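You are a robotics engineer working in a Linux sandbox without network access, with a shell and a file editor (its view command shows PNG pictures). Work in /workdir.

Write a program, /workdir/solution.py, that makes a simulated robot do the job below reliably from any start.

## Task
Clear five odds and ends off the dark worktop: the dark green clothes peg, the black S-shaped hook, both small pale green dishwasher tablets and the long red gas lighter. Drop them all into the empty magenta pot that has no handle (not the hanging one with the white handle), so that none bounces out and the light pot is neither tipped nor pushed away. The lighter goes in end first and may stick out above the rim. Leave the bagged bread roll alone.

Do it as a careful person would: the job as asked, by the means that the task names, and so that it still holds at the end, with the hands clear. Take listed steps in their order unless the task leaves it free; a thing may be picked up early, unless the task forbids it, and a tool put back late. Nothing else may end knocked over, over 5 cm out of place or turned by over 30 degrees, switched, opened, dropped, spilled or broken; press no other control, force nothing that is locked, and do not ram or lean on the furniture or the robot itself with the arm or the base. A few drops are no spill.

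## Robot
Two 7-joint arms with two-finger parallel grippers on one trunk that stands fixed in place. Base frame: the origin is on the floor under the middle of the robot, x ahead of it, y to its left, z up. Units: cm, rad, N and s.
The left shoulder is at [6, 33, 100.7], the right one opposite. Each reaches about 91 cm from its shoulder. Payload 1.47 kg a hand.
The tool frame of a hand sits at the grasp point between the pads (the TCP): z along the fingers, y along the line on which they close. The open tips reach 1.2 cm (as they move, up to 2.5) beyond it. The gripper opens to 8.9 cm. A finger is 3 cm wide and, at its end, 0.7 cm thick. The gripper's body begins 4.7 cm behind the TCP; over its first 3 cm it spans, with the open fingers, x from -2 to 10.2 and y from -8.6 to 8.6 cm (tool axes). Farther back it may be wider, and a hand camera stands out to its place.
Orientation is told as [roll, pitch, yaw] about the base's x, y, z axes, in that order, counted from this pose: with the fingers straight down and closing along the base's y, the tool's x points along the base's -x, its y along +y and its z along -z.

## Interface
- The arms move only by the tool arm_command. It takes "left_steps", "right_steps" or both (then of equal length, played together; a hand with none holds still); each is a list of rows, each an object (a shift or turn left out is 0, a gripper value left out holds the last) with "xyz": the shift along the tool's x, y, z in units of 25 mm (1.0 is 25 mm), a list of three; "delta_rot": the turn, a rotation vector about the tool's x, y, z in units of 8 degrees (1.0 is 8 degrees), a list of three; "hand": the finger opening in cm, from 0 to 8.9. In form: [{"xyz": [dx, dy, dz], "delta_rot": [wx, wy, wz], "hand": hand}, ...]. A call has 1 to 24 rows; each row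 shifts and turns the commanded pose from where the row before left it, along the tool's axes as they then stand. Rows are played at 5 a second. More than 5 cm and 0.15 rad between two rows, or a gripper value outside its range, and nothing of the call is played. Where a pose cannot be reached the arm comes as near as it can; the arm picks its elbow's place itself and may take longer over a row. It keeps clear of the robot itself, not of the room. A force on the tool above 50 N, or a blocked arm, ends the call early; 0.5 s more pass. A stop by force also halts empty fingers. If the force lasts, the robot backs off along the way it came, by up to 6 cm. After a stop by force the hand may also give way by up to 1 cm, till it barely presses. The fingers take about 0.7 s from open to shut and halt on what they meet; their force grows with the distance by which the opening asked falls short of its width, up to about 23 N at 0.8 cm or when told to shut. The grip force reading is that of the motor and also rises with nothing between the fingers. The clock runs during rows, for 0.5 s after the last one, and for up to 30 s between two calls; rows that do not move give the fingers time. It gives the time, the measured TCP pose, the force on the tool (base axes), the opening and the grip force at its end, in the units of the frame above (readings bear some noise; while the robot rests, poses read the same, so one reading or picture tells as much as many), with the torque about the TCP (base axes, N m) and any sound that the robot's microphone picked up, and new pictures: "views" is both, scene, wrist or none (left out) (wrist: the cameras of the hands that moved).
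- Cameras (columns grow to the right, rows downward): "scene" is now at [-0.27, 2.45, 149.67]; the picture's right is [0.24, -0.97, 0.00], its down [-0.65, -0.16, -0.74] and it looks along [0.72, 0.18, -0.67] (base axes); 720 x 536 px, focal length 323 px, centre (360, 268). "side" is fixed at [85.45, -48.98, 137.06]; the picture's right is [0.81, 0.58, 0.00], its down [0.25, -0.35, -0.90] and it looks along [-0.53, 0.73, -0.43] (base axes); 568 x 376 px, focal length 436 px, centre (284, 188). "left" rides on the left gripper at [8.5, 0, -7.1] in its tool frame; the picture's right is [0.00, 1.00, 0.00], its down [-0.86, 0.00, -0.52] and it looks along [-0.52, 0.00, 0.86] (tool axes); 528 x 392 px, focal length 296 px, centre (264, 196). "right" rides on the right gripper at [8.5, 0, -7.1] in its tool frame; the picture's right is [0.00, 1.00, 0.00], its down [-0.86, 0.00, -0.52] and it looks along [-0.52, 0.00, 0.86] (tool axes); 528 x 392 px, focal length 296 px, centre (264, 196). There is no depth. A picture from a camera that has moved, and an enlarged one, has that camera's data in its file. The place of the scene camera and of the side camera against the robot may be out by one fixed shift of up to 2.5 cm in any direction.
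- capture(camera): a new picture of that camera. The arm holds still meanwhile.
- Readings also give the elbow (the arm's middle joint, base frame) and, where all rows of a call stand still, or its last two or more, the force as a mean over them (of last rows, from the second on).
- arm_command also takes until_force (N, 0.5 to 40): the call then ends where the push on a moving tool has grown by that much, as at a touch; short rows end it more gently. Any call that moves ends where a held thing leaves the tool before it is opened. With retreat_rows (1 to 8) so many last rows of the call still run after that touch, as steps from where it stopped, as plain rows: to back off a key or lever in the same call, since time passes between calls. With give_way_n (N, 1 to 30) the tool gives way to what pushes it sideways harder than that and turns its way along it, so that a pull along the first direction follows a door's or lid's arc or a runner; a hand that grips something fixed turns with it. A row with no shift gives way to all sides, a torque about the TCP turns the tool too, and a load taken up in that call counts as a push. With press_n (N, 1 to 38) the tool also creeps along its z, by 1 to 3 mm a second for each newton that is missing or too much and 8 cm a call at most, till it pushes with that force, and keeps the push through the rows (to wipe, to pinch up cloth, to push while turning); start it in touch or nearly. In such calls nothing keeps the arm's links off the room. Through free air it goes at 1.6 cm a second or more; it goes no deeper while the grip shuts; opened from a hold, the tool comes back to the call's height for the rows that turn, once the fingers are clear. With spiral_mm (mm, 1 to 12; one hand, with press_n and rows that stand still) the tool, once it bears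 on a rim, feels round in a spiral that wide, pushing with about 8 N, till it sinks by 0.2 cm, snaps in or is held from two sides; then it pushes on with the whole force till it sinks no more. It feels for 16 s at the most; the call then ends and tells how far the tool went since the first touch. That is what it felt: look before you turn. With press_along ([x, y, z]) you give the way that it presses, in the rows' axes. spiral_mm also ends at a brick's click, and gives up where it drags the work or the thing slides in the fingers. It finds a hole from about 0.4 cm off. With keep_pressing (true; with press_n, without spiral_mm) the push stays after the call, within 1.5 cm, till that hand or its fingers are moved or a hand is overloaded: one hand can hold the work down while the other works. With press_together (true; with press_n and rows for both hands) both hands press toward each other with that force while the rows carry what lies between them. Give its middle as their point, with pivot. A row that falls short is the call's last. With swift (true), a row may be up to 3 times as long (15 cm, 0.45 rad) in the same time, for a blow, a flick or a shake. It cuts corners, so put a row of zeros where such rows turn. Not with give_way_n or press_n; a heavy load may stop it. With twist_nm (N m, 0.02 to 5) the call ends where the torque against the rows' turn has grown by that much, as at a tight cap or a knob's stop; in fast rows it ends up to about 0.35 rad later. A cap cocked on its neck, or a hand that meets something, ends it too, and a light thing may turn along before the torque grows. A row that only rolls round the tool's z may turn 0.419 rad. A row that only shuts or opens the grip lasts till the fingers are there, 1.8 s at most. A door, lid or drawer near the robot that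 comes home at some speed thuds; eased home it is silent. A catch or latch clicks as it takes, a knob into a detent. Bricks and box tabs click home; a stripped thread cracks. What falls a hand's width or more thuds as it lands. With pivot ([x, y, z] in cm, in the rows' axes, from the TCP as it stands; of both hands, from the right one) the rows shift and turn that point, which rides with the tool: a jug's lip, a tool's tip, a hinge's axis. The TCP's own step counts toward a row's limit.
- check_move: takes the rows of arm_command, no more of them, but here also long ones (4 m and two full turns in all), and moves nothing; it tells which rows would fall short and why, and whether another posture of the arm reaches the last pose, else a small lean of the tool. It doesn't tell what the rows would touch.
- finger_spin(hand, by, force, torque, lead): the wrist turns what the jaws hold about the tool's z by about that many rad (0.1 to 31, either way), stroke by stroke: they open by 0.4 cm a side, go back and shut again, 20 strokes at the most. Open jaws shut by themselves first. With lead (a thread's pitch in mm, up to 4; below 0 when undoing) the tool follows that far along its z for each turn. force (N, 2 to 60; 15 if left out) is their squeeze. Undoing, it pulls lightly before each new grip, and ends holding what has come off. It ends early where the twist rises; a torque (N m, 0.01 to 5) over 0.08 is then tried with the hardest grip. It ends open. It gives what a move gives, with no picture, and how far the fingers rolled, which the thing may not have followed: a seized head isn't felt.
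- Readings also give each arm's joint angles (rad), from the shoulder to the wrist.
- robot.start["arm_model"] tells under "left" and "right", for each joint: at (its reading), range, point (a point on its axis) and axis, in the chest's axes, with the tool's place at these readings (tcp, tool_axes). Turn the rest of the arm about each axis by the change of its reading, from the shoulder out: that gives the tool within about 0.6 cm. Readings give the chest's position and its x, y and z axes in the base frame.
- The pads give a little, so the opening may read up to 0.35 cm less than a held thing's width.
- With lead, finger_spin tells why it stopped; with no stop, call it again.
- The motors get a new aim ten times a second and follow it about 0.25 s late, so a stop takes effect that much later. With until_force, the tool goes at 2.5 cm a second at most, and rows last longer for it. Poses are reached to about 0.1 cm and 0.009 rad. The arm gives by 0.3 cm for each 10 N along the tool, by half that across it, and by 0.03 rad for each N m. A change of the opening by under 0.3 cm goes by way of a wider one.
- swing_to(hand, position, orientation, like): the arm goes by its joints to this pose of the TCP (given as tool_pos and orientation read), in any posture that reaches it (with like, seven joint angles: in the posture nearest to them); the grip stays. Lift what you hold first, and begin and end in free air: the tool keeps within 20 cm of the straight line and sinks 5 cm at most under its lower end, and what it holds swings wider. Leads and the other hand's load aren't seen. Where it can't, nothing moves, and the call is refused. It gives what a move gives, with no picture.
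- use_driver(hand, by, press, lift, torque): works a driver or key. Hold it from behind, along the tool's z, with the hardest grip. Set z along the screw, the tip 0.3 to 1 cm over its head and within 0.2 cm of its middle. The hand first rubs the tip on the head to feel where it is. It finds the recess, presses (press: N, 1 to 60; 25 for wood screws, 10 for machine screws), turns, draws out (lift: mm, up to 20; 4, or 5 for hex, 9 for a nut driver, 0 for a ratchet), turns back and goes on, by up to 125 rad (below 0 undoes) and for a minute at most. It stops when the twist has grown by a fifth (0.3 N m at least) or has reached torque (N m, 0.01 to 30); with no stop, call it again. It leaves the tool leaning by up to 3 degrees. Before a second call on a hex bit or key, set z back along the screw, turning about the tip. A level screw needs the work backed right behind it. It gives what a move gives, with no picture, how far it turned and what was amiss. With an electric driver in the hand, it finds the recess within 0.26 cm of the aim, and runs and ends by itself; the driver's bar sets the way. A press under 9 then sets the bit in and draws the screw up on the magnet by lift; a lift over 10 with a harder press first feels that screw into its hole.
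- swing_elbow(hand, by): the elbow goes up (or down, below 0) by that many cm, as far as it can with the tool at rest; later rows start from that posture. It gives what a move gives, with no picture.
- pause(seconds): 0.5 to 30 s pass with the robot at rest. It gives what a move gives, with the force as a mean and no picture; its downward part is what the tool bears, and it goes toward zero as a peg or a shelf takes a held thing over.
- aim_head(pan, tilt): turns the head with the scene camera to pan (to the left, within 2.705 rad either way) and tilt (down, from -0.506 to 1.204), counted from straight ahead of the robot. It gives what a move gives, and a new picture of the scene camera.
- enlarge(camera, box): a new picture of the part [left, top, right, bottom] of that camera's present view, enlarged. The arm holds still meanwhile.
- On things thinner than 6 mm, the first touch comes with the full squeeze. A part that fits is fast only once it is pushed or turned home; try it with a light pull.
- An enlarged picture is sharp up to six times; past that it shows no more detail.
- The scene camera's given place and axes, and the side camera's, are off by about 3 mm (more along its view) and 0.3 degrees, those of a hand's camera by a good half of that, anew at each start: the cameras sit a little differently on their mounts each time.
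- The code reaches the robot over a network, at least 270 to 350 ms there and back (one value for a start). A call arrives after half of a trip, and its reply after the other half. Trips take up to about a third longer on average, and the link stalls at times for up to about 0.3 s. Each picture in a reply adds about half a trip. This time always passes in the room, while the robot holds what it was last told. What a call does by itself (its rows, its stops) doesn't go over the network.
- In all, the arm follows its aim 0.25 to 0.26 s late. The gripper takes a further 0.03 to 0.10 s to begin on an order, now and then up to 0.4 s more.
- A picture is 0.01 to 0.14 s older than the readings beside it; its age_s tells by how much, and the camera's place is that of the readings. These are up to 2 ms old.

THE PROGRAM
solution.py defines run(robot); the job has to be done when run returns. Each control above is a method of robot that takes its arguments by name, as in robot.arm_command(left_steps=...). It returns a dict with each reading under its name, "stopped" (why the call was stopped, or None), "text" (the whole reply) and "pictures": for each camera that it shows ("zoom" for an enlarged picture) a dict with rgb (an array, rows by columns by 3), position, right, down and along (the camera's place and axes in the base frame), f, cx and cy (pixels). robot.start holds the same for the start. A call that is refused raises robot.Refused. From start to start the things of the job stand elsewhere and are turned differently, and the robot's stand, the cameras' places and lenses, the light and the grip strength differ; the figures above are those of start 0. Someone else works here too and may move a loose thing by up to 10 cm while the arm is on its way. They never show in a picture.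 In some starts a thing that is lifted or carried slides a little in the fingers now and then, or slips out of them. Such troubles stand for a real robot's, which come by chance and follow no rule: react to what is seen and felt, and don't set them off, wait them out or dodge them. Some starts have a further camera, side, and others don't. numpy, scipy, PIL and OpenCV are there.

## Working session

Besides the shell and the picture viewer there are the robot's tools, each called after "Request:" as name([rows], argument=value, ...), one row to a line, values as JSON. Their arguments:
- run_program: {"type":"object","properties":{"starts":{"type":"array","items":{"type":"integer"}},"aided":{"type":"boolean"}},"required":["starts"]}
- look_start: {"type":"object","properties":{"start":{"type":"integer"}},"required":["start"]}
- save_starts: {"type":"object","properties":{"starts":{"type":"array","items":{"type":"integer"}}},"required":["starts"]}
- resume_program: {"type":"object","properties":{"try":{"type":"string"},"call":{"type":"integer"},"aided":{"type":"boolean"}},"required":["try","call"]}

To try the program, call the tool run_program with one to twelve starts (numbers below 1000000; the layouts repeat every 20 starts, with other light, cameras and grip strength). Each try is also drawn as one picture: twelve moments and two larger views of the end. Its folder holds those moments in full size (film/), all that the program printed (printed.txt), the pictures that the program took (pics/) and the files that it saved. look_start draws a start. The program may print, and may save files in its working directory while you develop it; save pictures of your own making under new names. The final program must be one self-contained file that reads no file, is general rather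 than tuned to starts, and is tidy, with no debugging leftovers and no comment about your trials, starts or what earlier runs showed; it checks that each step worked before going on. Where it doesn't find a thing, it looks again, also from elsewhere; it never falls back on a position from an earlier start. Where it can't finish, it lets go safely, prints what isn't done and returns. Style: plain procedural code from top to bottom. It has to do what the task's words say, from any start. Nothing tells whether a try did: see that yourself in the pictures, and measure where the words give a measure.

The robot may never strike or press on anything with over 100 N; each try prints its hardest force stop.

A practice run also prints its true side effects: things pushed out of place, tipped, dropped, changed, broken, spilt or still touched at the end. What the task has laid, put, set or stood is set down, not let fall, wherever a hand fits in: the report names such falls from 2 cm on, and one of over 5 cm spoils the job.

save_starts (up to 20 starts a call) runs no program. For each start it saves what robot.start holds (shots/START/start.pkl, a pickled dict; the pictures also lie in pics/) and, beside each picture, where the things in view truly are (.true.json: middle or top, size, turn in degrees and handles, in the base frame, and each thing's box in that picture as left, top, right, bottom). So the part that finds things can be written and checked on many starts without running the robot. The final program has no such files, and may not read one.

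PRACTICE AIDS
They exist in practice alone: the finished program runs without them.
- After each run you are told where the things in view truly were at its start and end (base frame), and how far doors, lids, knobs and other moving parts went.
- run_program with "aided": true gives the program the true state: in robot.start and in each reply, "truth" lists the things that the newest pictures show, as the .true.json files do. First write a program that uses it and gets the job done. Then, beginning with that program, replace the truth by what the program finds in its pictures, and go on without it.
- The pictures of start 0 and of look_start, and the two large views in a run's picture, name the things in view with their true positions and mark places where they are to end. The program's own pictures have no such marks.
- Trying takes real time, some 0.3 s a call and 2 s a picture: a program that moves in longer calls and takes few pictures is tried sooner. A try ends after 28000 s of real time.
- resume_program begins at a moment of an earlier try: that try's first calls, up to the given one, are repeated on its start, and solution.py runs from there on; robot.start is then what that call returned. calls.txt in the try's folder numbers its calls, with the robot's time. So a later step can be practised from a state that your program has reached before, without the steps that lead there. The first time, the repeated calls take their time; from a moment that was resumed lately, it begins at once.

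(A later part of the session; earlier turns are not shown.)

Request:
run_program(starts=[40,41])

```text
start 40: the program ran to its end; ended at 637 s after 351 calls; force stops 0; side effects: none; picture: runs/010_start40/film.png
truly, at the start (base frame, cm): green peg middle [57.4, 1.2, 87.2], turned -12.0 degrees; magenta pot middle [63.0, 9.0, 92.3], turned -90.0 degrees; dishwasher tablet middle [54.7, 14.7, 87.2], turned 3.0 degrees; black S-hook middle [48.9, 5.2, 87.4], turned 1.0 degrees; dishwasher tablet middle [56.2, -6.6, 87.2], turned 12.0 degrees; red gas lighter middle [49.1, -3.0, 96.5], turned 146.0 degrees; lighter's button middle [50.1, -2.2, 95.8], slid to -0.0 (shut 0.0, open 0.3); terracotta mug middle [64.7, 26.0, 108.5], turned -2.0 degrees; wooden paddle board middle [58.2, 37.5, 103.2], turned -90.0 degrees; thin wooden board middle [60.4, 42.3, 101.8], turned -90.0 degrees; small steel bowl middle [72.5, 36.3, 114.7], turned -90.0 degrees; steel plate middle [67.9, 46.8, 117.9], turned -128.0 degrees
truly, at the end (base frame, cm): green peg middle [61.9, 9.5, 87.6], turned -105.0 degrees; magenta pot middle [63.0, 9.0, 92.3], turned -90.0 degrees; dishwasher tablet middle [63.0, 6.7, 88.7], turned 90.0 degrees; black S-hook middle [64.6, 8.8, 87.8], turned 175.0 degrees; dishwasher tablet middle [53.9, -5.3, 87.2], turned 174.0 degrees; red gas lighter middle [65.1, 10.2, 96.9], turned -159.0 degrees; wooden paddle board middle [58.2, 37.5, 103.2], turned -90.0 degrees; bread roll in a bag middle [50.7, 43.2, 88.8]; lighter's button middle [65.0, 11.5, 96.2], slid to -0.0 (shut 0.0, open 0.3); thin wooden board middle [60.4, 42.3, 101.8], turned -90.0 degrees; peg's jaw middle [61.9, 9.4, 88.4], turned to -0.0 degrees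 (shut 0.0, open 30.0); terracotta mug middle [64.7, 26.0, 108.5], turned -2.0 degrees; dishwasher start button middle [43.5, -0.8, 73.0], slid to -0.0 (shut 0.0, open 0.3); dishwasher program dial middle [42.9, 39.0, 73.5], turned to 0.0 degrees (shut 0.0, open 180.0); black and white mug middle [67.0, 37.2, 98.1], turned -102.0 degrees; washing-up liquid middle [76.6, 12.4, 98.8], turned -24.0 degrees
truly, parts that move: lighter's button slides from 0 (shut) to 3 (open) mm: -0 at the start, -0 to -0 on the way, -0 at the end; dishwasher program dial turns from 0 (shut) to 180 (open) degrees: 0 at the start, 0 to 0 on the way, 0 at the end; peg's jaw turns from 0 (shut) to 30 (open) degrees: -0 at the start, -0 to -0 on the way, -0 at the end; dishwasher start button slides from 0 (shut) to 3 (open) mm: -0 at the start, -0 to -0 on the way, -0 at the end; tap spout turns from 0 (shut) to 22 (open) degrees: 0 at the start, 0 to 0 on the way, 0 at the end; water stop cock turns from 0 (shut) to 90 (open) degrees: 90 at the start, 90 to 90 on the way, 90 at the end
Not done: still on the worktop: ['tablet'] not found: []

start 41: the program ran to its end; ended at 236 s after 131 calls; force stops 0; side effects: none; picture: runs/010_start41/film.png
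truly, at the start (base frame, cm): green peg middle [59.1, -9.8, 87.2], turned -91.0 degrees; magenta pot middle [70.7, 2.5, 92.3], turned -122.0 degrees; dishwasher tablet middle [62.8, 14.1, 87.2], turned 175.0 degrees; black S-hook middle [58.9, 0.2, 87.4], turned 1.0 degrees; dishwasher tablet middle [70.6, -11.0, 87.2], turned -159.0 degrees; red gas lighter middle [84.1, -2.9, 96.5], turned 50.0 degrees; peg's jaw middle [59.1, -10.0, 88.0], turned to -0.0 degrees (shut 0.0, open 30.0); terracotta mug middle [74.7, 21.0, 108.5], turned -2.0 degrees; wooden paddle board middle [68.2, 32.5, 103.2], turned -90.0 degrees
truly, at the end (base frame, cm): green peg middle [69.9, 2.3, 88.6], turned -102.0 degrees; magenta pot middle [70.7, 2.5, 92.3], turned -122.0 degrees; dishwasher tablet middle [72.5, 2.9, 88.7], turned 172.0 degrees; black S-hook middle [70.1, 3.1, 87.9], turned -72.0 degrees; dishwasher tablet middle [72.5, 3.7, 89.9], turned -144.0 degrees; red gas lighter middle [70.0, 5.5, 97.3], turned 63.0 degrees; lighter's button middle [70.9, 4.5, 96.7], slid to -0.0 (shut 0.0, open 0.3); peg's jaw middle [69.2, 2.3, 88.3], turned to -0.0 degrees (shut 0.0, open 30.0); bread roll in a bag middle [60.8, 38.2, 88.8]; dishwasher start button middle [53.5, -5.8, 73.0], slid to -0.0 (shut 0.0, open 0.3); wooden paddle board middle [68.2, 32.5, 103.2], turned -90.0 degrees; thin wooden board middle [70.4, 37.3, 101.8], turned -90.0 degrees; terracotta mug middle [74.7, 21.0, 108.5], turned -2.0 degrees; washing-up liquid middle [86.6, 7.4, 98.8], turned -24.0 degrees; tap spout middle [95.3, -24.3, 96.2], turned to 0.0 degrees (shut 0.0, open 22.0); dishwasher program dial middle [52.9, 34.0, 73.5], turned to 0.0 degrees (shut 0.0, open 180.0)
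truly, parts that move: peg's jaw turns from 0 (shut) to 30 (open) degrees: -0 at the start, -0 to -0 on the way, -0 at the end; dishwasher program dial turns from 0 (shut) to 180 (open) degrees: 0 at the start, 0 to 0 on the way, 0 at the end; lighter's button slides from 0 (shut) to 3 (open) mm: -0 at the start, -0 to -0 on the way, -0 at the end; dishwasher start button slides from 0 (shut) to 3 (open) mm: -0 at the start, -0 to -0 on the way, -0 at the end; tap spout turns from 0 (shut) to 22 (open) degrees: 0 at the start, 0 to 0 on the way, 0 at the end; tap knob turns from 0 (shut) to 85 (open) degrees: 0 at the start, 0 to 0 on the way, 0 at the end
Done: all five things are in the pot.
```

```bash
cd /workdir && cut -c1-260 runs/010_start41/log.txt | sed -e 's/ q \[.*\]//' | head -150
```

```text
  swing t 1.9 left [-0.026, -0.246, 0.182, 1.597, -0.003, 1.801, -2.396] [42.56, 26.73, 120.51] None
  swing t 7.7 left [-0.51, -1.312, 0.005, 2.71, 0.686, 1.485, 1.95] [29.26, 28.57, 110.16] None
pot [71.21  2.45 86.1 ] 1.617083481735069 corner None None
  mv t 14.7 [ 55.75 -12.13 112.81  -2.3    0.17  -0.42] err [ 0.03 -0.04  0.01  0.    0.   -0.  ] gap 8.89 F [0.2, 0.4, -0.1] None
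  mv t 16.5 [ 59.87 -10.91 111.13  -2.75   0.2   -0.5 ] err [ 0.11  0.01 -0.06 -0.    0.   -0.  ] gap 8.89 F [0.2, 0.1, -0.4] None
pot [70.75  2.61 86.51] 1.0042990605816633 corner [ 54.15 -15.54  86.51] (np.float64(0.24222038887642525), np.float64(0.2341529749616792))
 look3 pot [70.77  2.58 86.51] True 0.91 peg* r0 [ 59.1 -10. ] y-92 e0.23 | hoo* r0 [58.9  0.3] y89 e0.03 | tab* r0 [ 70.6 -11.3] y18 e0.15 | tab* r0 [62.7 14.1] y175 e0.29
  mv t 22.9 [ 59.91   8.39 111.54  -2.49   0.33  -0.43] err [ 0.18  0.23 -0.03 -0.   -0.   -0.  ] gap 8.89 F [-0.3, 0.1, 0.0] None
 look4 pot [70.82  2.48 86.51] True 1.05 lig* r0 [84.5 -3.2] y40 e1.10 | peg r0 [ 59.1 -10. ] y-92 e0.23 | hoo* r0 [59.   0.2] y88 e0.03 | tab* r0 [62.8 13.9] y175 e0.24 | tab* r0 [ 70.7 -11.6] y19 e0.28
  mv t 28.0 [ 67.66   0.75 111.54  -2.64   0.26  -0.47] err [-0.01  0.17  0.02  0.01 -0.    0.  ] gap 8.89 F [-0.6, 0.2, 0.3] None
 look5 pot [70.8   2.4  86.51] True 1.01 lig* r0 [84.4 -3.2] y-130 e0.76 | hoo* r0 [58.9  0.2] y88 e0.00 | tab* r0 [62.6 14. ] y-6 e0.17 | tab r0 [ 70.7 -11.6] y19 e0.28
== hook [58.89  0.19 86.51] [58.84  0.45 89.49 -1.77  0.36 -0.07] 5.900000000000001 1.94
  gap 5.900000000000001 5.88 0.0 [0.0, 0.0, -0.3] None
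  mv t 35.7 [58.27 -2.36 96.96 -1.77  0.36 -0.07] err [-0.04 -0.   -0.16 -0.    0.   -0.  ] gap 5.88 F [0.2, -0.1, 0.2] None
 look6 pot [70.55  3.06 86.51] True 0.63 lig* r0 [84.4 -3.2] y-131 e0.80 | peg* r0 [ 59.2 -10. ] y-90 e0.17 | hoo* r0 [59.1  0.4] y89 e0.00 | tab* r0 [ 71.  -11.5] y-160 e0.47 | tab r0 [62.6 14. ] y-6 e0.17
  at hover (True, np.float64(0.32)) (array([59.03,  0.69, 89.49, -1.76,  0.36, -0.07]), np.float64(5.900000000000001), np.float64(1.84))
  gap 5.900000000000001 5.88 0.1 [-0.5, -1.0, 0.2] None
  mv t 40.8 [58.49 -2.12 96.96 -1.76  0.36 -0.07] err [-0.02 -0.04 -0.16  0.   -0.   -0.  ] gap 5.88 F [0.1, 0.7, 0.2] None
  mv t 42.2 [58.73 -0.89 93.7  -1.76  0.36 -0.07] err [-0.04 -0.15 -0.11  0.   -0.   -0.  ] gap 5.88 F [0.0, -0.1, 0.0] None
  mv t 44.6 [58.95  0.27 90.62 -1.76  0.36 -0.07] err [-0.02 -0.13  0.01  0.    0.   -0.  ] gap 5.88 F [0.5, -0.2, 0.3] None
  mv t 47.7 [59.03  0.73 89.03 -1.76  0.36 -0.07] err [0. 0. 0. 0. 0. 0.] gap 5.88 F [0.1, -0.8, 0.8] stopped in row 12 (right hand): the force on the tool changed by as much as was asked; the commanded pose now li
  mv t 48.8 [59.03  0.69 89.53 -1.76  0.36 -0.07] err [ 0.02 -0.08 -0.03 -0.   -0.    0.  ] gap 5.88 F [-0.3, 0.2, -0.2] None
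  gap 0 2.92 25.4 [0.9, 1.2, 1.6] None
  mv t 51.8 [58.86 -0.19 91.86 -1.76  0.36 -0.07] err [-0.03 -0.08  0.06  0.   -0.    0.01] gap 2.92 F [0.4, -0.2, -0.1] None
  mv t 55.8 [ 70.05   2.81 106.29  -2.62   0.18  -0.32] err [-0.04 -0.06 -0.    0.    0.    0.  ] gap 2.92 F [0.0, 0.9, -0.6] None
 look7 pot [70.78  2.43 86.51] True 1.06 lig* r0 [84.4 -3.2] y-131 e0.80 | peg* r0 [ 59.2 -10. ] y-90 e0.17 | tab* r0 [ 71.  -11.5] y-160 e0.47 | tab r0 [62.6 14. ] y-6 e0.17
  over pot True (array([71.05,  2.63, 97.66, -2.62,  0.18, -0.32]), np.float64(1.21))
  mv t 58.3 [ 70.27   2.18 106.29  -2.62   0.18  -0.32] err [-0.12  0.07 -0.03 -0.   -0.    0.  ] gap 2.92 F [-1.1, 0.5, 0.3] None
  mv t 60.5 [71.05  2.63 97.66 -2.62  0.18 -0.32] err [ 0.19 -0.13  0.09 -0.   -0.    0.  ] gap 2.92 F [0.9, 1.2, 0.5] None
  gap 4.12 4.12 0.1 [-0.3, 0.2, -0.2] None
  mv t 63.7 [ 70.27   2.18 106.29  -2.62   0.18  -0.32] err [ 0.01 -0.14  0.06 -0.   -0.    0.  ] gap 4.12 F [-0.3, 0.1, 0.4] None
  mv t 65.4 [ 67.62   0.7  111.54  -2.64   0.26  -0.47] err [ 0.11  0.04  0.12 -0.   -0.    0.  ] gap 4.12 F [-0.4, 0.8, -0.4] None
 look8 pot [70.76  2.41 86.51] True 1.05 lig* r0 [84.3 -3.2] y50 e0.66 | peg r0 [ 59.2 -10. ] y-90 e0.17 | tab* r0 [62.6 14. ] y-6 e0.18 | tab* r0 [ 70.6 -11.4] y19 e0.32
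  change 2.835 ['hook']
== peg [ 59.18 -10.03  86.51] [ 59.18 -10.03  89.21  -1.58   0.    -0.  ] 3.2 2.94
  gap 3.2 3.24 0.1 [0.2, 1.0, 0.5] None
  mv t 75.1 [ 59.18 -10.03  97.21  -1.58   0.     0.  ] err [-0.02  0.01  0.03 -0.    0.    0.  ] gap 3.24 F [0.8, -0.1, 0.8] None
 look9 pot [70.76  2.41 86.51] True 1.03 lig* r0 [84.3 -3.2] y-130 e0.56 | peg* r0 [59.2 -9.7] y-91 e0.23 | tab* r0 [ 70.9 -11.1] y21 e0.49 | tab r0 [62.6 14. ] y-6 e0.18
  at hover (True, np.float64(0.3)) (array([59.19, -9.73, 89.21, -1.59,  0.  , -0.  ]), 3.2, np.float64(2.94))
  gap 3.2 3.24 0.1 [-0.2, 0.0, 0.5] None
  mv t 80.9 [59.19 -9.73 97.21 -1.59  0.    0.  ] err [0.07 0.06 0.1  0.   0.   0.  ] gap 3.24 F [-0.5, -0.8, -0.9] None
  mv t 82.3 [59.19 -9.73 93.71 -1.59  0.    0.  ] err [ 0.14 -0.07  0.07  0.    0.    0.  ] gap 3.24 F [0.1, -0.3, 0.4] None
  mv t 84.8 [59.19 -9.73 90.41 -1.59  0.    0.  ] err [ 0.11 -0.08  0.09  0.    0.    0.  ] gap 3.24 F [-0.1, 1.3, 0.0] None
  mv t 88.0 [59.37 -9.76 89.   -1.59  0.    0.  ] err [0. 0. 0. 0. 0. 0.] gap 3.24 F [-0.3, 0.0, 0.9] stopped in row 12 (right hand): the force on the tool changed by as much as was asked; the commanded pose now li
  mv t 89.2 [59.19 -9.73 89.24 -1.59  0.    0.  ] err [-0.13 -0.04  0.04  0.   -0.01  0.  ] gap 3.24 F [0.4, -0.5, 0.5] None
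  gap 0 1.18 28.2 [0.1, 0.6, -0.3] None
  mv t 92.0 [59.19 -9.73 91.74 -1.59  0.    0.  ] err [-0.04  0.03  0.09 -0.   -0.01  0.  ] gap 1.18 F [-0.7, -0.3, 0.4] None
  mv t 95.5 [ 69.66   1.32 105.39  -2.27   0.28  -0.24] err [-0.14  0.1   0.15  0.   -0.   -0.  ] gap 1.18 F [0.3, -0.7, -0.4] None
 look10 pot [70.8   2.42 86.51] True 1.08 lig* r0 [84.3 -3.2] y-130 e0.56 | tab* r0 [ 70.9 -11.1] y21 e0.49 | tab r0 [62.6 14. ] y-6 e0.18
  over pot True (array([70.28,  2.01, 97.55, -2.27,  0.28, -0.24]), np.float64(1.35))
  mv t 97.9 [ 69.7    1.33 105.39  -2.27   0.28  -0.24] err [-0.1   0.12 -0.02  0.   -0.   -0.  ] gap 1.18 F [-0.2, -1.0, 0.4] None
  mv t 100.1 [70.28  2.01 97.55 -2.27  0.28 -0.24] err [-0.18  0.09 -0.08  0.   -0.    0.  ] gap 1.18 F [0.2, 0.0, 0.8] None
  gap 2.38 2.43 0.0 [0.3, 1.5, 0.3] None
  mv t 103.1 [ 69.7    1.33 105.39  -2.27   0.28  -0.24] err [-0.15  0.03 -0.06  0.   -0.    0.  ] gap 2.43 F [0.3, 0.6, -0.6] None
  mv t 105.2 [ 67.64   0.69 111.54  -2.64   0.26  -0.47] err [-0.14 -0.1   0.08 -0.   -0.01 -0.  ] gap 2.43 F [-0.2, -0.4, 0.4] None
 look11 pot [70.8   2.43 86.51] True 1.08 lig* r0 [84.3 -3.2] y-128 e0.60 | tab* r0 [62.6 14. ] y173 e0.18 | tab* r0 [ 70.5 -11.5] y-157 e0.30
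  change 13.545 ['hook', 'peg']
== tablet [62.64 14.04 86.51] [62.29 14.08 89.52 -0.11 -0.04 -0.36] 5.6 3.0
  gap 5.6 5.57 0.1 [-0.6, 0.6, 0.6] None
  mv t 115.8 [59.   11.43 98.97 -0.46 -0.   -0.38] err [-0.08 -0.03  0.13  0.   -0.01 -0.  ] gap 5.61 F [0.3, -0.6, 0.0] None
  mv t 117.4 [59.44 14.4  96.99 -0.11 -0.04 -0.36] err [-0.08 -0.05 -0.2   0.01 -0.   -0.  ] gap 5.55 F [-0.3, 0.1, -0.4] None
 look12 pot [70.77  2.44 86.51] True 1.06 lig r0 [84.3 -3.2] y-128 e0.60 | tab* r0 [62.6 14.1] y176 e0.58 | tab r0 [ 70.5 -11.5] y-157 e0.30
  at hover (True, np.float64(0.1)) (array([62.22, 14.13, 89.52, -0.06, -0.02, -0.37]), 5.6, np.float64(3.0))
  gap 5.6 5.62 0.0 [0.2, -0.6, 0.6] None
  mv t 122.2 [59.35 14.3  96.99 -0.06 -0.02 -0.37] err [-0.17 -0.08 -0.09  0.   -0.   -0.  ] gap 5.62 F [0.6, -0.2, 0.6] None
  mv t 123.6 [60.61 14.23 93.72 -0.06 -0.02 -0.37] err [-0.16 -0.06 -0.03 -0.   -0.01 -0.  ] gap 5.57 F [0.3, 0.0, 0.3] None
  mv t 126.0 [61.79 14.16 90.64 -0.06 -0.02 -0.37] err [-0.09 -0.15 -0.04  0.   -0.01 -0.  ] gap 5.59 F [0.2, 0.0, 0.3] None
  mv t 129.4 [62.21 14.07 89.09 -0.06 -0.03 -0.37] err [0. 0. 0. 0. 0. 0.] gap 5.55 F [0.5, 0.1, 1.3] stopped in row 13 (right hand): the force on the tool changed by as much as was asked; the commanded pose now li
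  mv t 130.5 [62.22 14.13 89.55 -0.06 -0.02 -0.37] err [ 0.02 -0.08 -0.01  0.    0.    0.  ] gap 5.59 F [-1.3, 1.2, 1.2] None
  gap 0 3.62 28.2 [-0.2, -0.7, 0.3] None
  mv t 133.8 [61.32 14.18 91.89 -0.06 -0.02 -0.37] err [-0.1  -0.01 -0.04  0.    0.    0.  ] gap 3.62 F [-0.3, 0.4, -0.5] None
  mv t 137.7 [ 69.55   2.16 106.13   0.17   0.06  -0.36] err [-0.3  -0.08 -0.18  0.    0.   -0.  ] gap 3.62 F [0.3, 0.2, -1.3] None
 look13 pot [70.44  2.55 86.51] True 1.22 lig r0 [84.3 -3.2] y-128 e0.60 | tab r0 [ 70.5 -11.5] y-157 e0.30
  over pot True (array([70.1 ,  2.44, 98.3 ,  0.17,  0.06, -0.36]), np.float64(1.38))
  mv t 140.1 [ 69.22   2.28 106.13   0.17   0.06  -0.36] err [-0.26 -0.03 -0.1   0.    0.   -0.  ] gap 3.62 F [-0.1, -0.2, -0.2] None
  mv t 142.3 [70.1   2.44 98.3   0.17  0.06 -0.36] err [-0.01 -0.08 -0.11 -0.    0.   -0.  ] gap 3.62 F [-0.3, -0.1, -0.3] None
  gap 4.82 4.82 0.0 [-0.7, 0.5, 0.2] None
  mv t 145.4 [ 69.22   2.28 106.13   0.17   0.06  -0.36] err [-0.24  0.1  -0.16  0.    0.   -0.  ] gap 4.82 F [0.6, -0.2, -0.1] None
  mv t 151.1 [ 67.66   1.1  110.51  -2.1    0.22  -0.45] err [-0.13  0.   -0.2  -0.    0.   -0.  ] gap 4.82 F [-0.1, 0.3, 0.5] None
  mv t 153.2 [ 67.29   0.81 111.54  -2.64   0.26  -0.47] err [-0.02 -0.03 -0.19 -0.   -0.    0.  ] gap 4.82 F [-1.0, 0.3, 0.4] None
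 look14 pot [70.68  2.47 86.51] True 1.21 lig* r0 [84.3 -3.2] y-127 e0.50 | tab* r0 [ 70.7 -11.5] y-159 e0.70
  change 19.4175 ['hook', 'peg', 'tablet']
== tablet [ 70.7  -11.47  86.51] [ 70.56 -11.52  89.31  -2.79   0.04  -0.11] 5.6 2.55
  gap 5.6 5.63 0.1 [0.1, -0.8, 0.3] None
  mv t 158.9 [ 69.65 -11.86  97.25  -2.79   0.04  -0.11] err [-0.2   0.06 -0.13 -0.   -0.    0.  ] gap 5.63 F [0.2, 0.0, 0.7] None
 look15 pot [70.7   2.52 86.51] True 1.19 lig* r0 [84.3 -3.2] y51 e0.57 | tab* r0 [ 70.5 -11.2] y20 e0.26
  at hover (True, np.float64(0.34)) (array([ 70.37, -11.24,  89.31,  -2.78,   0.04,  -0.11]), 5.6, np.float64(2.49))
  gap 5.6 5.63 0.0 [0.0, 0.8, 0.3] None
  mv t 164.2 [ 69.45 -11.59  97.25  -2.78   0.04  -0.11] err [-0.19  0.07 -0.17  0.   -0.    0.  ] gap 5.63 F [0.6, -0.4, -0.1] None
  mv t 165.6 [ 69.85 -11.44  93.78  -2.78   0.04  -0.11] err [-0.14 -0.04 -0.04 -0.   -0.    0.  ] gap 5.63 F [-0.4, 0.1, -0.6] None
  mv t 168.0 [ 70.23 -11.29  90.5   -2.78   0.04  -0.11] err [-0.2   0.11 -0.12 -0.   -0.    0.  ] gap 5.63 F [0.1, -0.2, -0.3] None
  mv t 171.4 [ 70.08 -11.29  88.85  -2.78   0.04  -0.11] err [0. 0. 0. 0. 0. 0.] gap 5.63 F [0.1, 0.0, 0.7] stopped in row 13 (right hand): the force on the tool changed by as much as was asked; the commanded pose 
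  mv t 172.4 [ 70.37 -11.24  89.31  -2.78   0.04  -0.11] err [-0.04 -0.07 -0.02 -0.   -0.    0.  ] gap 5.63 F [0.1, -0.2, -0.4] None
  gap 0 3.61 27.8 [0.6, -0.1, 0.2] None
  mv t 175.2 [ 70.08 -11.35  91.8   -2.78   0.04  -0.11] err [-0.01  0.01 -0.07 -0.   -0.    0.  ] gap 3.61 F [-0.7, 0.4, -0.5] None
  mv t 179.0 [ 69.71   1.27 105.86  -2.27   0.28  -0.24] err [ 0.13 -0.04  0.07  0.    0.    0.  ] gap 3.61 F [0.7, -0.7, 0.1] None
 look16 pot [70.78  2.47 86.51] True 1.19 lig* r0 [84.3 -3.2] y51 e0.57
  over pot True (array([70.36,  1.91, 98.02, -2.27,  0.28, -0.24]), np.float64(1.13))
  mv t 181.3 [ 69.79   1.23 105.86  -2.27   0.28  -0.24] err [ 0.18 -0.01  0.02  0.    0.01  0.  ] gap 3.61 F [0.0, 0.0, 0.6] None
  mv t 183.7 [70.36  1.91 98.02 -2.27  0.28 -0.24] err [0.17 0.06 0.03 0.   0.01 0.  ] gap 3.61 F [0.0, 0.2, -0.1] None
  gap 4.81 4.83 0.0 [-0.5, 0.4, -0.2] None
  mv t 186.7 [ 69.79   1.23 105.86  -2.27   0.28  -0.24] err [-0.04  0.17 -0.07  0.    0.01  0.  ] gap 4.83 F [-0.1, 0.3, -0.4] None
  mv t 188.8 [ 67.62   0.74 111.54  -2.64   0.26  -0.47] err [ 0.09 -0.14 -0.1  -0.    0.    0.  ] gap 4.83 F [-0.4, 0.5, 0.0] None
 look17 pot [70.83  2.42 86.51] True 0.98 lig* r0 [84.3 -3.2] y-127 e0.50
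  change 6.4575 ['hook', 'peg', 'tablet', 'tablet']
== lighter [84.3  -3.2  86.51] [ 83.9   -3.67 102.51  -2.27   0.67  -0.56] 5.5 3.0
  gap 5.5 5.54 0.0 [0.0, -1.0, -0.6] None
  mv t 195.2 [ 79.97  -8.37 107.65  -2.27   0.67  -0.56] err [-0.22  0.15  0.06 -0.   -0.    0.  ] gap 5.54 F [0.7, 1.4, 0.1] None
 look18 pot [70.56  2.47 86.51] True 1.25 lig* r0 [84.2 -3.2] y-129 e0.67
  at hover (True, np.float64(0.07)) (array([ 83.83,  -3.66, 102.51,  -2.27,   0.67,  -0.56]), 5.5, np.float64(3.0))
  gap 5.5 5.54 0.1 [0.5, 0.1, -0.2] None
  mv t 200.5 [ 79.89  -8.36 107.65  -2.27   0.67  -0.56] err [-0.08  0.06  0.04 -0.01 -0.    0.  ] gap 5.54 F [-0.2, -0.2, 0.9] None
  mv t 202.0 [ 81.62  -6.3  105.4   -2.27   0.67  -0.56] err [ 0.02 -0.05 -0.01 -0.   -0.   -0.  ] gap 5.54 F [-0.1, 0.2, -0.8] None
 look19 pot [70.34  2.93 86.51] True 1.16 lig* r0 [84.1 -3.2] y-129 e0.70
  mv t 205.9 [ 83.83  -3.66 102.51  -2.27   0.67  -0.56] err [ 0.14 -0.11  0.05 -0.   -0.   -0.  ] gap 5.54 F [0.7, -0.7, 0.0] None
  gap 0 2.04 27.8 [-0.2, -0.6, 0.3] None
  mv t 208.8 [ 82.6   -5.13 104.12  -2.27   0.67  -0.56] err [ 0.03 -0.12 -0.04 -0.   -0.   -0.  ] gap 2.04 F [-0.2, 0.6, -0.5] None
  mv t 213.3 [ 69.58   5.38 115.85  -2.08   0.67  -0.43] err [-0.17  0.22 -0.03 -0.   -0.   -0.  ] gap 2.04 F [0.4, 0.6, 0.4] None
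   held 1.83 [-0.2  -0.32 -0.29] [0.02 0.1  0.99]
 look20 pot [70.41  2.8  86.51] True 1.19 
  over pot True (array([ 69.65,   5.24, 102.85,  -2.08,   0.67,  -0.43]), np.float64(2.15))
  mv t 215.7 [ 69.65   5.24 115.85  -2.08   0.67  -0.43] err [-0.04  0.15 -0.03 -0.01 -0.   -0.01] gap 2.04 F [-0.3, -0.6, -0.9] None
  mv t 217.7 [ 69.65   5.24 108.35  -2.08   0.67  -0.43] err [ 0.05  0.13 -0.04 -0.   -0.   -0.01] gap 1.98 F [-0.2, 0.5, -0.4] None
  mv t 222.4 [ 69.79   5.4  103.42  -2.08   0.67  -0.43] err [0. 0. 0. 0. 0. 0.] gap 1.98 F [0.6, -0.7, -0.1] stopped in row 19 (right hand): the force on the tool changed by as much as was asked; the commanded pos
  spot [-0.6   1.65  0.3 ] height 0.5681654995213847
  gap 4.04 4.0 0.0 [0.3, -0.4, 0.0] None
  mv t 228.0 [ 67.08   1.17 111.3   -2.08   0.67  -0.43] err [ 0.05 -0.25 -0.16  0.01  0.    0.01] gap 4.0 F [-0.3, -1.1, -0.2] None
  mv t 230.4 [ 67.26   1.05 111.54  -2.63   0.26  -0.47] err [ 0.21 -0.13 -0.04  0.    0.    0.  ] gap 4.0 F [0.4, 0.5, -0.4] None
   in pot? 0.64 [[-1.0008670216354716, 1.2587844546010802, 0.961259463385602], [-0.6955825797429043, 3.8614674352670835, 20.687963260819416]]
 look21 pot [70.7   2.49 86.51] True 1.28 lig* rNone [69.7  3.8] y-128 e0.64
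  change 13.612499999999999 ['hook', 'peg', 'tablet', 'tablet', 'lighter']
  mv t 236.0 [ 54.74 -16.69 111.54  -2.82   0.17  -0.51] err [ 0.05 -0.21 -0.14  0.01  0.01  0.  ] gap 4.0 F [0.4, -0.3, -0.7] None
```

View /workdir/runs/010_start41/film.png

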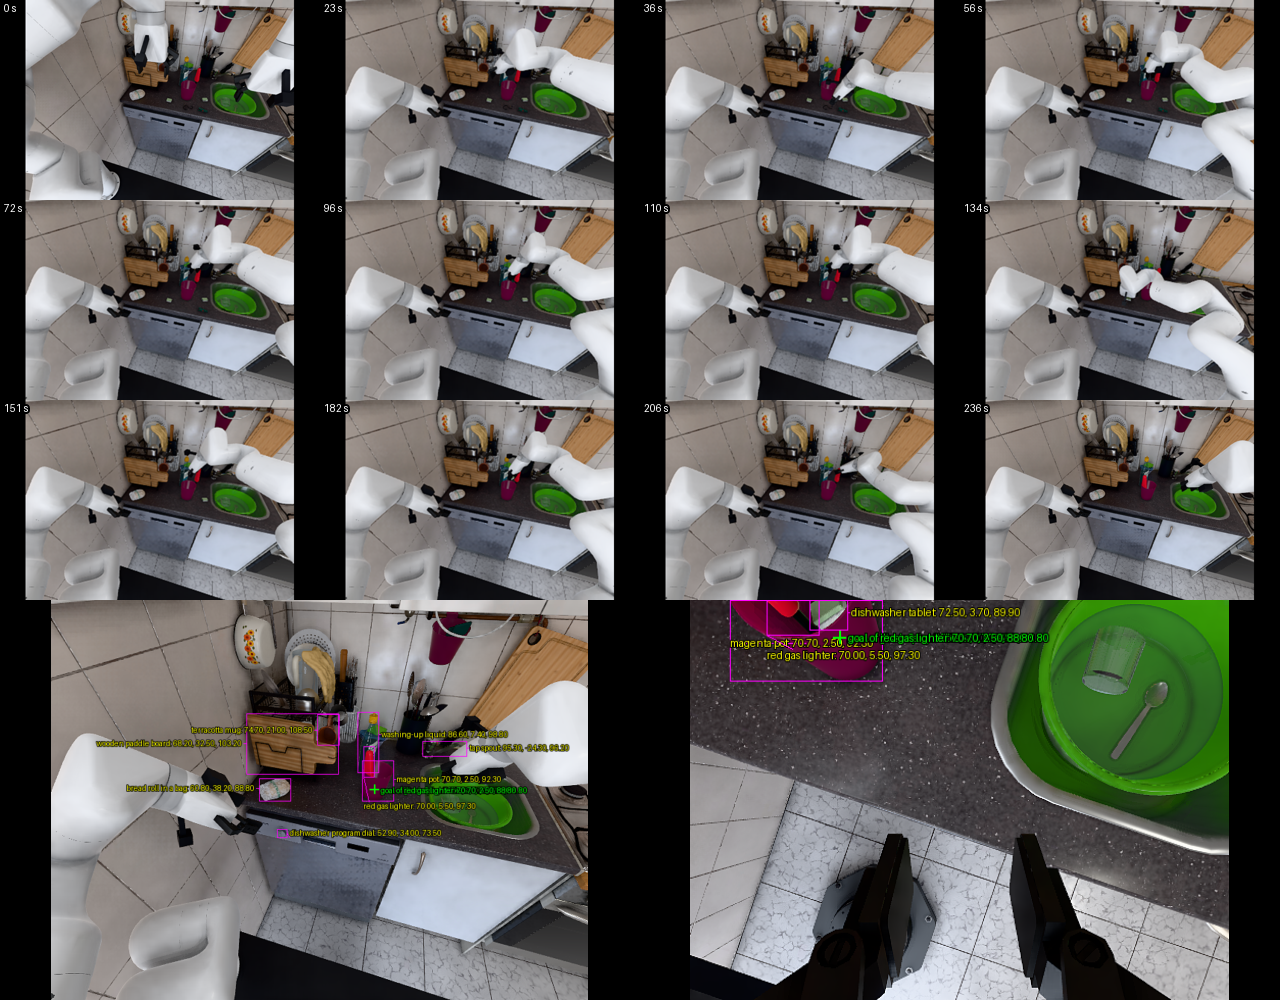

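```bash
cd /workdir && cat > lg.sh <<'EOF'
#!/bin/bash
# lg.sh folder : condensed log
sed -e 's/ q \[[^]]*\]//' -e 's/np.float64//g' -e 's/array//g' -e 's/stopped in row \([0-9]*\) (right hand): the force on the tool changed by as much as was asked.*/TOUCH r\1/' -e 's/ None$//' -e 's/ err \[[^]]*\]//' -e 's/  */ /g' runs/$1/log.txt | cut -c1-${2:-250}
EOF
chmod +x lg.sh; ./lg.sh 010_start40 | grep -v '^ mv.*\]$' | grep -v '^ gap [1-9]' | head -130
```

```text
 swing t 2.5 left [-0.014, -0.251, 0.169, 1.604, -0.003, 1.798, -2.393] [42.46, 26.73, 120.52]
 swing t 8.3 left [-0.51, -1.312, 0.007, 2.707, 0.682, 1.485, 1.948] [29.23, 28.56, 110.23]
pot [62.65 9.51 86.53] 0.8511601097280868 corner None
pot [63.12 9.12 86.36] 0.6236017001617572 corner [ 44.47 -10.33 86.36] ((0.19851284642373362), (0.22641966614542128))
 look3 pot [63.12 9.11 86.36] True 0.61 lig* r0 [49.1 -3. ] y-38 e0.38 | peg* r0 [57.5 1.2] y-12 e0.26 | hoo* r0 [49.1 5.4] y88 e0.03 | tab* r0 [54.8 14.7] y5 e0.28 | tab* r0 [56.3 -6.7] y10 e0.28
 look4 pot [63.11 9.07 86.36] True 0.65 lig* r0 [49.2 -3.1] y-38 e0.52 | peg* r0 [57.5 1.1] y-12 e0.26 | hoo* r0 [49.1 5.4] y88 e0.00 | tab* r0 [54.8 14.6] y-177 e0.15 | tab* r0 [56.3 -6.9] y14 e0.28
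== peg [57.53 1.09 86.36] [56.34 1.06 89.28 -3.18 0.14 -0.01] 3.2 1.05
 look5 pot [62.98 9.02 86.36] True 1.25 lig r0 [49.2 -3.1] y-38 e0.52 | peg* r0 [57.3 1.2] y-11 e0.39 | hoo r0 [49.1 5.4] y88 e0.00 | tab* r0 [56.1 -6.8] y-168 e0.36 | tab r0 [54.8 14.6] y-177 e0.15
 at hover (True, (0.22)) (([56.13, 1.11, 89.28, -3.17, 0.14, -0. ]), 3.2, (1.04))
 mv t 45.7 [56.14 1.06 89.24 -3.18 0.14 -0. ] gap 3.16 F [0.3, 0.3, 0.6] TOUCH r10
 gap 0 1.19 25.9 [-0.2, -0.1, -0.7]
 look6 pot [62.97 9.05 86.36] True 1.0 lig r0 [49.2 -3.1] y-38 e0.52 | hoo r0 [49.1 5.4] y88 e0.00 | tab* r0 [56.1 -6.8] y-168 e0.36 | tab r0 [54.8 14.6] y-177 e0.15
 over pot True (([63.28, 9.42, 96.6 , -5.06, 0.34, -0.13]), (1.29))
 look7 pot [63.02 9.05 86.36] True 0.9 lig* r0 [49.2 -3.1] y-39 e0.59 | hoo r0 [49.1 5.4] y88 e0.00 | tab* r0 [54.9 14.6] y-177 e0.26 | tab r0 [56.1 -6.8] y-168 e0.36
 change 8.775 ['peg']
== hook [49.14 5.35 86.36] [49.16 5.95 88.97 -1.6 0. -0. ] 5.899999999999994 1.64
 look8 pot [63.04 9.07 86.36] True 0.68 lig r0 [49.2 -3.1] y-39 e0.59 | hoo* r0 [49. 5.5] y89 e0.00 | tab* r2 [47.2 0.4] y-84 e0.56 | tab r0 [54.9 14.6] y-177 e0.26
 at hover (True, (0.22)) (([49.04, 6.14, 88.97, -1.58, 0. , -0. ]), (5.900000000000008), (1.66))
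 mv t 93.9 [49.01 6.18 88.65 -1.58 -0. -0. ] gap 5.97 F [-0.9, 0.2, 0.6] TOUCH r11
 gap 0 3.93 25.5 [-0.8, 1.1, 1.8]
 look9 pot [63.05 9.06 86.36] True 0.69 lig r0 [49.2 -3.1] y-39 e0.59 | tab* r2 [47.2 0.4] y-84 e0.56 | tab r0 [54.9 14.6] y-177 e0.26
 over pot True (([63.05, 9.03, 98. , -2.27, 0.28, -0.24]), (1.15))
 look10 pot [63.1 9.05 86.36] True 0.57 lig* r0 [49.3 -3.2] y134 e0.69 | tab r0 [54.9 14.6] y-177 e0.26
 change 6.4799999999999995 ['peg', 'hook']
== tablet [54.87 14.64 86.36] [54.59 14.63 89.28 0.04 0.01 -0.24] 5.6 2.47
 look11 pot [63.07 9.07 86.36] True 0.64 lig r0 [49.3 -3.2] y134 e0.69 | tab* r0 [54.5 14.7] y-176 e0.41
 at hover (True, (0.35)) (([54.26, 14.72, 89.28, 0.07, 0.02, -0.24]), 5.6, (2.72))
 mv t 137.1 [54.2 14.73 89. 0.06 0.02 -0.24] gap 5.53 F [-0.5, -0.1, 1.4] TOUCH r11
 gap 0 3.58 26.0 [0.6, -0.4, -0.6]
 look12 pot [63. 9.11 86.36] True 0.68 lig r0 [49.3 -3.2] y134 e0.69
 over pot True (([62.5 , 9.23, 98.2 , -0.17, -0.06, -0.36]), (1.36))
 look13 pot [63.01 9.09 86.36] True 0.71 lig* r0 [49.2 -3.1] y-45 e0.73
 change 9.9675 ['peg', 'hook', 'tablet']
== lighter [49.24 -3.12 86.36] [ 48.81 -2.76 102.36 -3.84 -0.5 -0.6 ] 5.5 3.0
 look14 pot [63.05 9.06 86.36] True 0.72 lig* r0 [49.1 -3. ] y-36 e0.69
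 at hover (True, (0.18)) (([ 48.65, -2.68, 102.36, -3.84, -0.5 , -0.6 ]), 5.5, (3.0))
 look15 pot [63.11 9.01 86.36] True 0.73 lig* r0 [49. -3.] y144 e0.56 | tab* r0 [56.2 -6.8] y-168 e0.22
 gap 0 1.99 25.9 [0.2, 0.6, -0.6]
 held 0.37 [-0.09 -0.04 -0.02] [ 0.03 -0.05 1. ]
 look16 pot [63.07 9.05 86.36] True 0.85 tab* r0 [56.2 -6.8] y-168 e0.22
 over pot True (([ 64.9 , 9.16, 102.74, -2.9 , 0.24, -0.75]), (2.55))
 mv t 194.7 [ 64.85 9.32 102.83 -2.9 0.24 -0.75] gap 1.99 F [0.1, -0.6, 0.9] TOUCH r21
 spot [1.95 0.9 0.3 ] height 0.09349371628677261
 in pot? 0.29 [[1.0149258992974524, 1.9060087528487664, 0.5915257292888185], [2.6604412724748983, 0.78001119969157, 20.391384533505587]]
 look17 pot [63.13 9.04 86.36] True 0.78 lig* rNone [64.1 10.9] y46 e0.29 | tab r0 [56.2 -6.8] y-168 e0.22
 change 10.305 ['peg', 'hook', 'tablet', 'lighter']
== tablet [56.17 -6.77 86.36] [56.17 -6.77 89.05 -1.37 0. -0. ] 4.6 3.0
 in pot? 0.24 [[-0.2798319881001987, 0.6512259743548476, 1.3373579820896566], [-2.7083942751939674, 4.136191355736003, 20.778734000990184]]
 look18 pot [63.14 9.1 86.36] True 0.7 lig* rNone [62.9 9.7] y-102 e0.24 | tab* r0 [56.2 -6.7] y12 e0.27
 at hover (True, (0.11)) (([56.2 , -6.66, 89.05, -1.36, 0. , -0. ]), 4.6, (3.0))
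 mv t 224.1 [56.28 -6.58 88.85 -1.36 -0. 0. ] gap 4.6 F [0.3, 0.2, 1.4] TOUCH r12
 gap 0 2.59 26.0 [1.1, 0.1, -0.2]
LET GO
 in pot? 0.29 [[1.2209823600517211, 1.8461790511387317, 0.5691773736174213], [2.427656354428265, 0.880747137919272, 20.409083600518613]]
 look19 pot [63.15 9.05 86.36] True 0.65 lig* rNone [64.4 10.9] y43 e0.29
 change 1.2375 ['peg', 'hook', 'tablet', 'lighter']
 in pot? 0.28 [[1.247749055220467, 0.9733759364939978, 0.5627030185148811], [2.0658141321950296, 1.1822249474724167, 20.444784187759907]]
 look20 pot [63.17 9.02 86.36] True 0.61 lig* rNone [64.4 10. ] y48 e0.28
 in pot? 0.28 [[2.108984309746596, 0.7871609748669393, 0.5113334364201023], [1.8828534863853363, 1.2164505598516424, 20.40541736363197]]
 look21 pot [63.17 9.04 86.36] True 0.64 lig* rNone [65.3 9.8] y27 e0.28 | tab* r0 [55.8 -7. ] y6 e0.29
== tablet [55.77 -6.96 86.36] [55.77 -6.96 89.05 -1.46 0. -0. ] 4.6 3.0
 in pot? 0.23 [[-0.07661429744518244, 0.7368161629047432, 1.3728165436806705], [-2.7621096321431864, 4.218450577225067, 20.780967836689896]]
 look22 pot [63.17 9.07 86.36] True 0.69 lig* rNone [63.1 9.8] y-148 e0.23 | tab* r0 [55.8 -6.8] y7 e0.27
 at hover (True, (0.13)) (([55.79, -6.83, 89.05, -1.45, 0. , -0. ]), 4.6, (3.0))
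 mv t 267.3 [55.68 -6.82 88.86 -1.45 0. -0. ] gap 4.64 F [-0.6, -0.1, 0.4] TOUCH r11
 gap 0 2.61 26.0 [0.3, 0.5, -0.3]
LET GO
 in pot? 0.3 [[1.0811111001396938, 1.9012764631613628, 0.5867717545533111], [2.5192433569014696, 0.8592685587438194, 20.407366981215716]]
 look23 pot [63.16 9.03 86.36] True 0.64 lig* rNone [64.2 10.9] y45 e0.30
 change 1.4625 ['peg', 'hook', 'tablet', 'lighter']
 in pot? 0.28 [[0.502532317472216, 1.915880280702135, 0.6067059030257838], [2.2071896725253737, 0.982756540182157, 20.411589729666645]]
 look24 pot [63.16 9.04 86.36] True 0.63 lig* rNone [63.7 11. ] y83 e0.28
 in pot? 0.28 [[2.137534303747799, 0.7689223732780874, 0.5392025834389358], [1.8897344731460208, 1.2135385428198298, 20.432691762206332]]
 look25 pot [63.16 9.05 86.36] True 0.65 lig* rNone [65.3 9.8] y28 e0.28 | tab* r0 [56.4 -7. ] y-172 e0.30
== tablet [56.37 -7.02 86.36] [56.37 -7.02 89.05 -1.44 0. -0. ] 4.6 3.0
 in pot? 0.24 [[-0.27915544298657125, 0.6509875856734286, 1.333973674803076], [-2.714762635982325, 4.130041620008621, 20.775527126819284]]
 look26 pot [63.16 9.1 86.36] True 0.69 lig* rNone [62.9 9.7] y-102 e0.24 | tab* r0 [56.4 -6.8] y8 e0.27
 at hover (True, (0.17)) (([56.39, -6.85, 89.05, -1.42, 0. , -0. ]), 4.6, (3.0))
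 mv t 309.0 [56.39 -6.88 88.84 -1.42 -0. -0. ] gap 4.61 F [-0.2, -0.3, 0.8] TOUCH r11
 gap 0 2.59 25.8 [-0.1, -0.1, -0.3]
LET GO
 in pot? 0.31 [[1.023067982644136, 1.828021880220355, 0.588532601905726], [2.5287830267954092, 0.8545086154775294, 20.407591462739305]]
 look27 pot [63.16 9.05 86.36] True 0.65 lig* rNone [64.2 10.9] y45 e0.31
 change 1.3499999999999999 ['peg', 'hook', 'tablet', 'lighter']
 in pot? 0.25 [[0.3096400381953046, 1.8976901642174475, 0.6361200890649314], [2.2974384544897646, 0.9971377968711899, 20.416101456342417]]
 look28 pot [63.16 9.04 86.36] True 0.65 lig* rNone [63.5 10.9] y96 e0.25
 in pot? 0.27 [[2.158550630576073, 0.7376991501365531, 0.5058356579492198], [1.8698165724088796, 1.214775466876402, 20.39802082780072]]
 look29 pot [63.17 9.04 86.36] True 0.66 lig* rNone [65.3 9.8] y29 e0.27 | tab* r2 [56.7 -8.2] y-161 e0.42
== tablet [56.67 -8.16 88.16] [56.45 -7.5 89.06 -2.82 0. -0. ] 3.4 2.95
 in pot? 0.24 [[-0.2787057689046222, 0.6513650831054587, 1.33536256184901], [-2.713203523344511, 4.142435059312145, 20.774900907829746]]
 look30 pot [63.18 9.08 86.36] True 0.69 lig* rNone [62.9 9.7] y-102 e0.24 | tab* r2 [56.4 -8.2] y-168 e0.36
 at hover (True, (0.18)) (([56.27, -7.54, 89.06, -2.94, 0. , -0. ]), 3.4, (2.95))
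 mv t 350.1 [56.29 -7.55 88.96 -2.94 0. 0. ] gap 3.44 F [-0.6, -0.4, 0.6] TOUCH r10
 gap 0 1.42 26.1 [0.2, 0.2, 0.7]
LET GO
 in pot? 0.29 [[1.1993120013629692, 1.8495333396213631, 0.5686555802180067], [2.467936600001437, 0.8605332034338993, 20.40353572501219]]
 look31 pot [63.17 9.04 86.36] True 0.68 lig* rNone [64.4 10.9] y43 e0.29
 change 1.305 ['peg', 'hook', 'tablet', 'lighter']
 in pot? 0.28 [[1.3938139941066936, 1.066623435383228, 0.5256015204250843], [2.1022010315880095, 1.1190587042535682, 20.412920051280537]]
 look32 pot [63.17 9.04 86.36] True 0.67 lig* rNone [64.6 10.1] y37 e0.28
 in pot? 0.29 [[2.1397879246981617, 0.8044334068472949, 0.5177557671588318], [1.8514635594946398, 1.2255798591703169, 20.411209583078417]]
 look33 pot [63.18 9.02 86.36] True 0.64 lig* rNone [65.3 9.8] y28 e0.29 | tab* r2 [56.7 -8.1] y-160 e0.40
== tablet [56.69 -8.11 88.16] [56.46 -7.45 89.06 -2.8 0. -0. ] 3.4 2.95
 in pot? 0.21 [[-0.120874629287961, 0.6427319774083244, 1.3558514500353454], [-2.6754822434145353, 4.182565886745124, 20.77114325397575]]
 look34 pot [63.19 9.04 86.36] True 0.64 lig* rNone [63.1 9.7] y-147 e0.21 | tab* r2 [56.4 -8.2] y-165 e0.37
 at hover (True, (0.21)) (([56.26, -7.53, 89.06, -2.89, 0. , -0. ]), 3.4, (2.95))
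 mv t 387.4 [56.24 -7.47 88.97 -2.89 -0. 0. ] gap 3.41 F [0.3, -0.9, -0.3] TOUCH r11
 gap 0 1.41 26.2 [0.5, 0.4, -0.5]
LET GO
 in pot? 0.3 [[1.0809284759423505, 1.8646302401872301, 0.5796792098639401], [2.466210246875285, 0.892637035662764, 20.407594471572096]]
 look35 pot [63.18 9.03 86.36] True 0.62 lig* rNone [64.3 10.9] y46 e0.30
 change 1.7325 ['peg', 'hook', 'tablet', 'lighter']
 in pot? 0.29 [[0.39954279162820683, 1.8339080581868714, 0.6147392346655778], [2.311327446154529, 0.9946576688513957, 20.404906950446005]]
 look36 pot [63.18 9.02 86.36] True 0.63 lig* rNone [63.6 10.9] y93 e0.29
 in pot? 0.32 [[2.173515168738689, 0.6888140938999374, 0.5049029236253091], [1.8575546255155615, 1.235573024037297, 20.39488089262872]]
 look37 pot [63.17 9.02 86.36] True 0.65 lig* rNone [65.3 9.7] y30 e0.32 | tab* r2 [56.7 -8.2] y-161 e0.39
== tablet [56.7 -8.2 88.16] [56.47 -7.54 89.06 -2.81 0. -0. ] 3.4 2.95
 in pot? 0.24 [[-0.27681597686432724, 0.6523693732021716, 1.3378666676378685], [-2.6996458145974884, 4.171602069334298, 20.773784366780973]]
 look38 pot [63.18 9.05 86.36] True 0.68 lig* rNone [62.9 9.7] y-102 e0.24 | tab* r2 [56.4 -8.3] y-168 e0.45
 at hover (True, (0.23)) (([56.24, -7.59, 89.06, -2.94, 0. , -0. ]), 3.4, (2.95))
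 mv t 424.0 [56.2 -7.69 88.97 -2.94 0. -0. ] gap 3.43 F [-0.6, 0.1, 0.5] TOUCH r10
 gap 0 1.39 26.0 [-0.3, -0.5, -0.4]
LET GO
 in pot? 0.32 [[1.241259892804905, 1.8973531491632762, 0.5532951730618549], [2.388197871200248, 0.9127614669759954, 20.39580288990757]]
 look39 pot [63.17 9.02 86.36] True 0.65 lig* rNone [64.4 10.9] y41 e0.32
 change 1.26 ['peg', 'hook', 'tablet', 'lighter']
 in pot? 0.31 [[-0.10686528708706078, 2.0608340441703987, 0.6940806873997047], [2.38296643043725, 0.9591207989780397, 20.406943643951124]]
 look40 pot [63.17 9.01 86.36] True 0.64 lig* rNone [63.1 11.1] y33 e0.31 | tab* r0 [56.8 -4. ] y172 e0.53
== tablet [56.78 -4.05 86.36] [56.78 -4.05 88.99 -3.27 0. -0. ] 5.6 2.29
 in pot? 0.24 [[-0.27619827620490156, 0.651079097538231, 1.3328532560062598], [-2.707062560855512, 4.167878623668189, 20.76820815172715]]
```

```bash
cd /workdir && cat mont.py; cd runs/010_start40 && python3 -c "
import cv2,numpy as np
ims=[cv2.imread('look%03d.jpg'%i) for i in (3,5,8,9,10,17)]
cv2.imwrite('/tmp/m.jpg',np.vstack([np.hstack([ims[i],ims[i+1]]) for i in (0,2,4)]))"
```

```text
import pickle,numpy as np,cv2,sys
def mont(ims,cols):
    h=max(i.shape[0] for i in ims);w=max(i.shape[1] for i in ims)
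    rows=(len(ims)+cols-1)//cols
    M=np.zeros((rows*h,cols*w,3),np.uint8)
    for k,i in enumerate(ims):
        M[k//cols*h:k//cols*h+i.shape[0],k%cols*w:k%cols*w+i.shape[1]]=i
    return M
if __name__=='__main__':
  for cam in ['scene','side','left']:
    ims=[]
    for s in range(20):
        st=pickle.load(open(f'shots/{s}/start.pkl','rb'))
        if cam not in st['pictures']: continue
        im=st['pictures'][cam]['rgb'][:,:,::-1].copy()
        cv2.putText(im,str(s),(10,30),0,1,(0,255,255),2)
        ims.append(im)
    for j in range(0,len(ims),6):
        cv2.imwrite(f'/tmp/m_{cam}_{j//6}.png',mont(ims[j:j+6],3))
```

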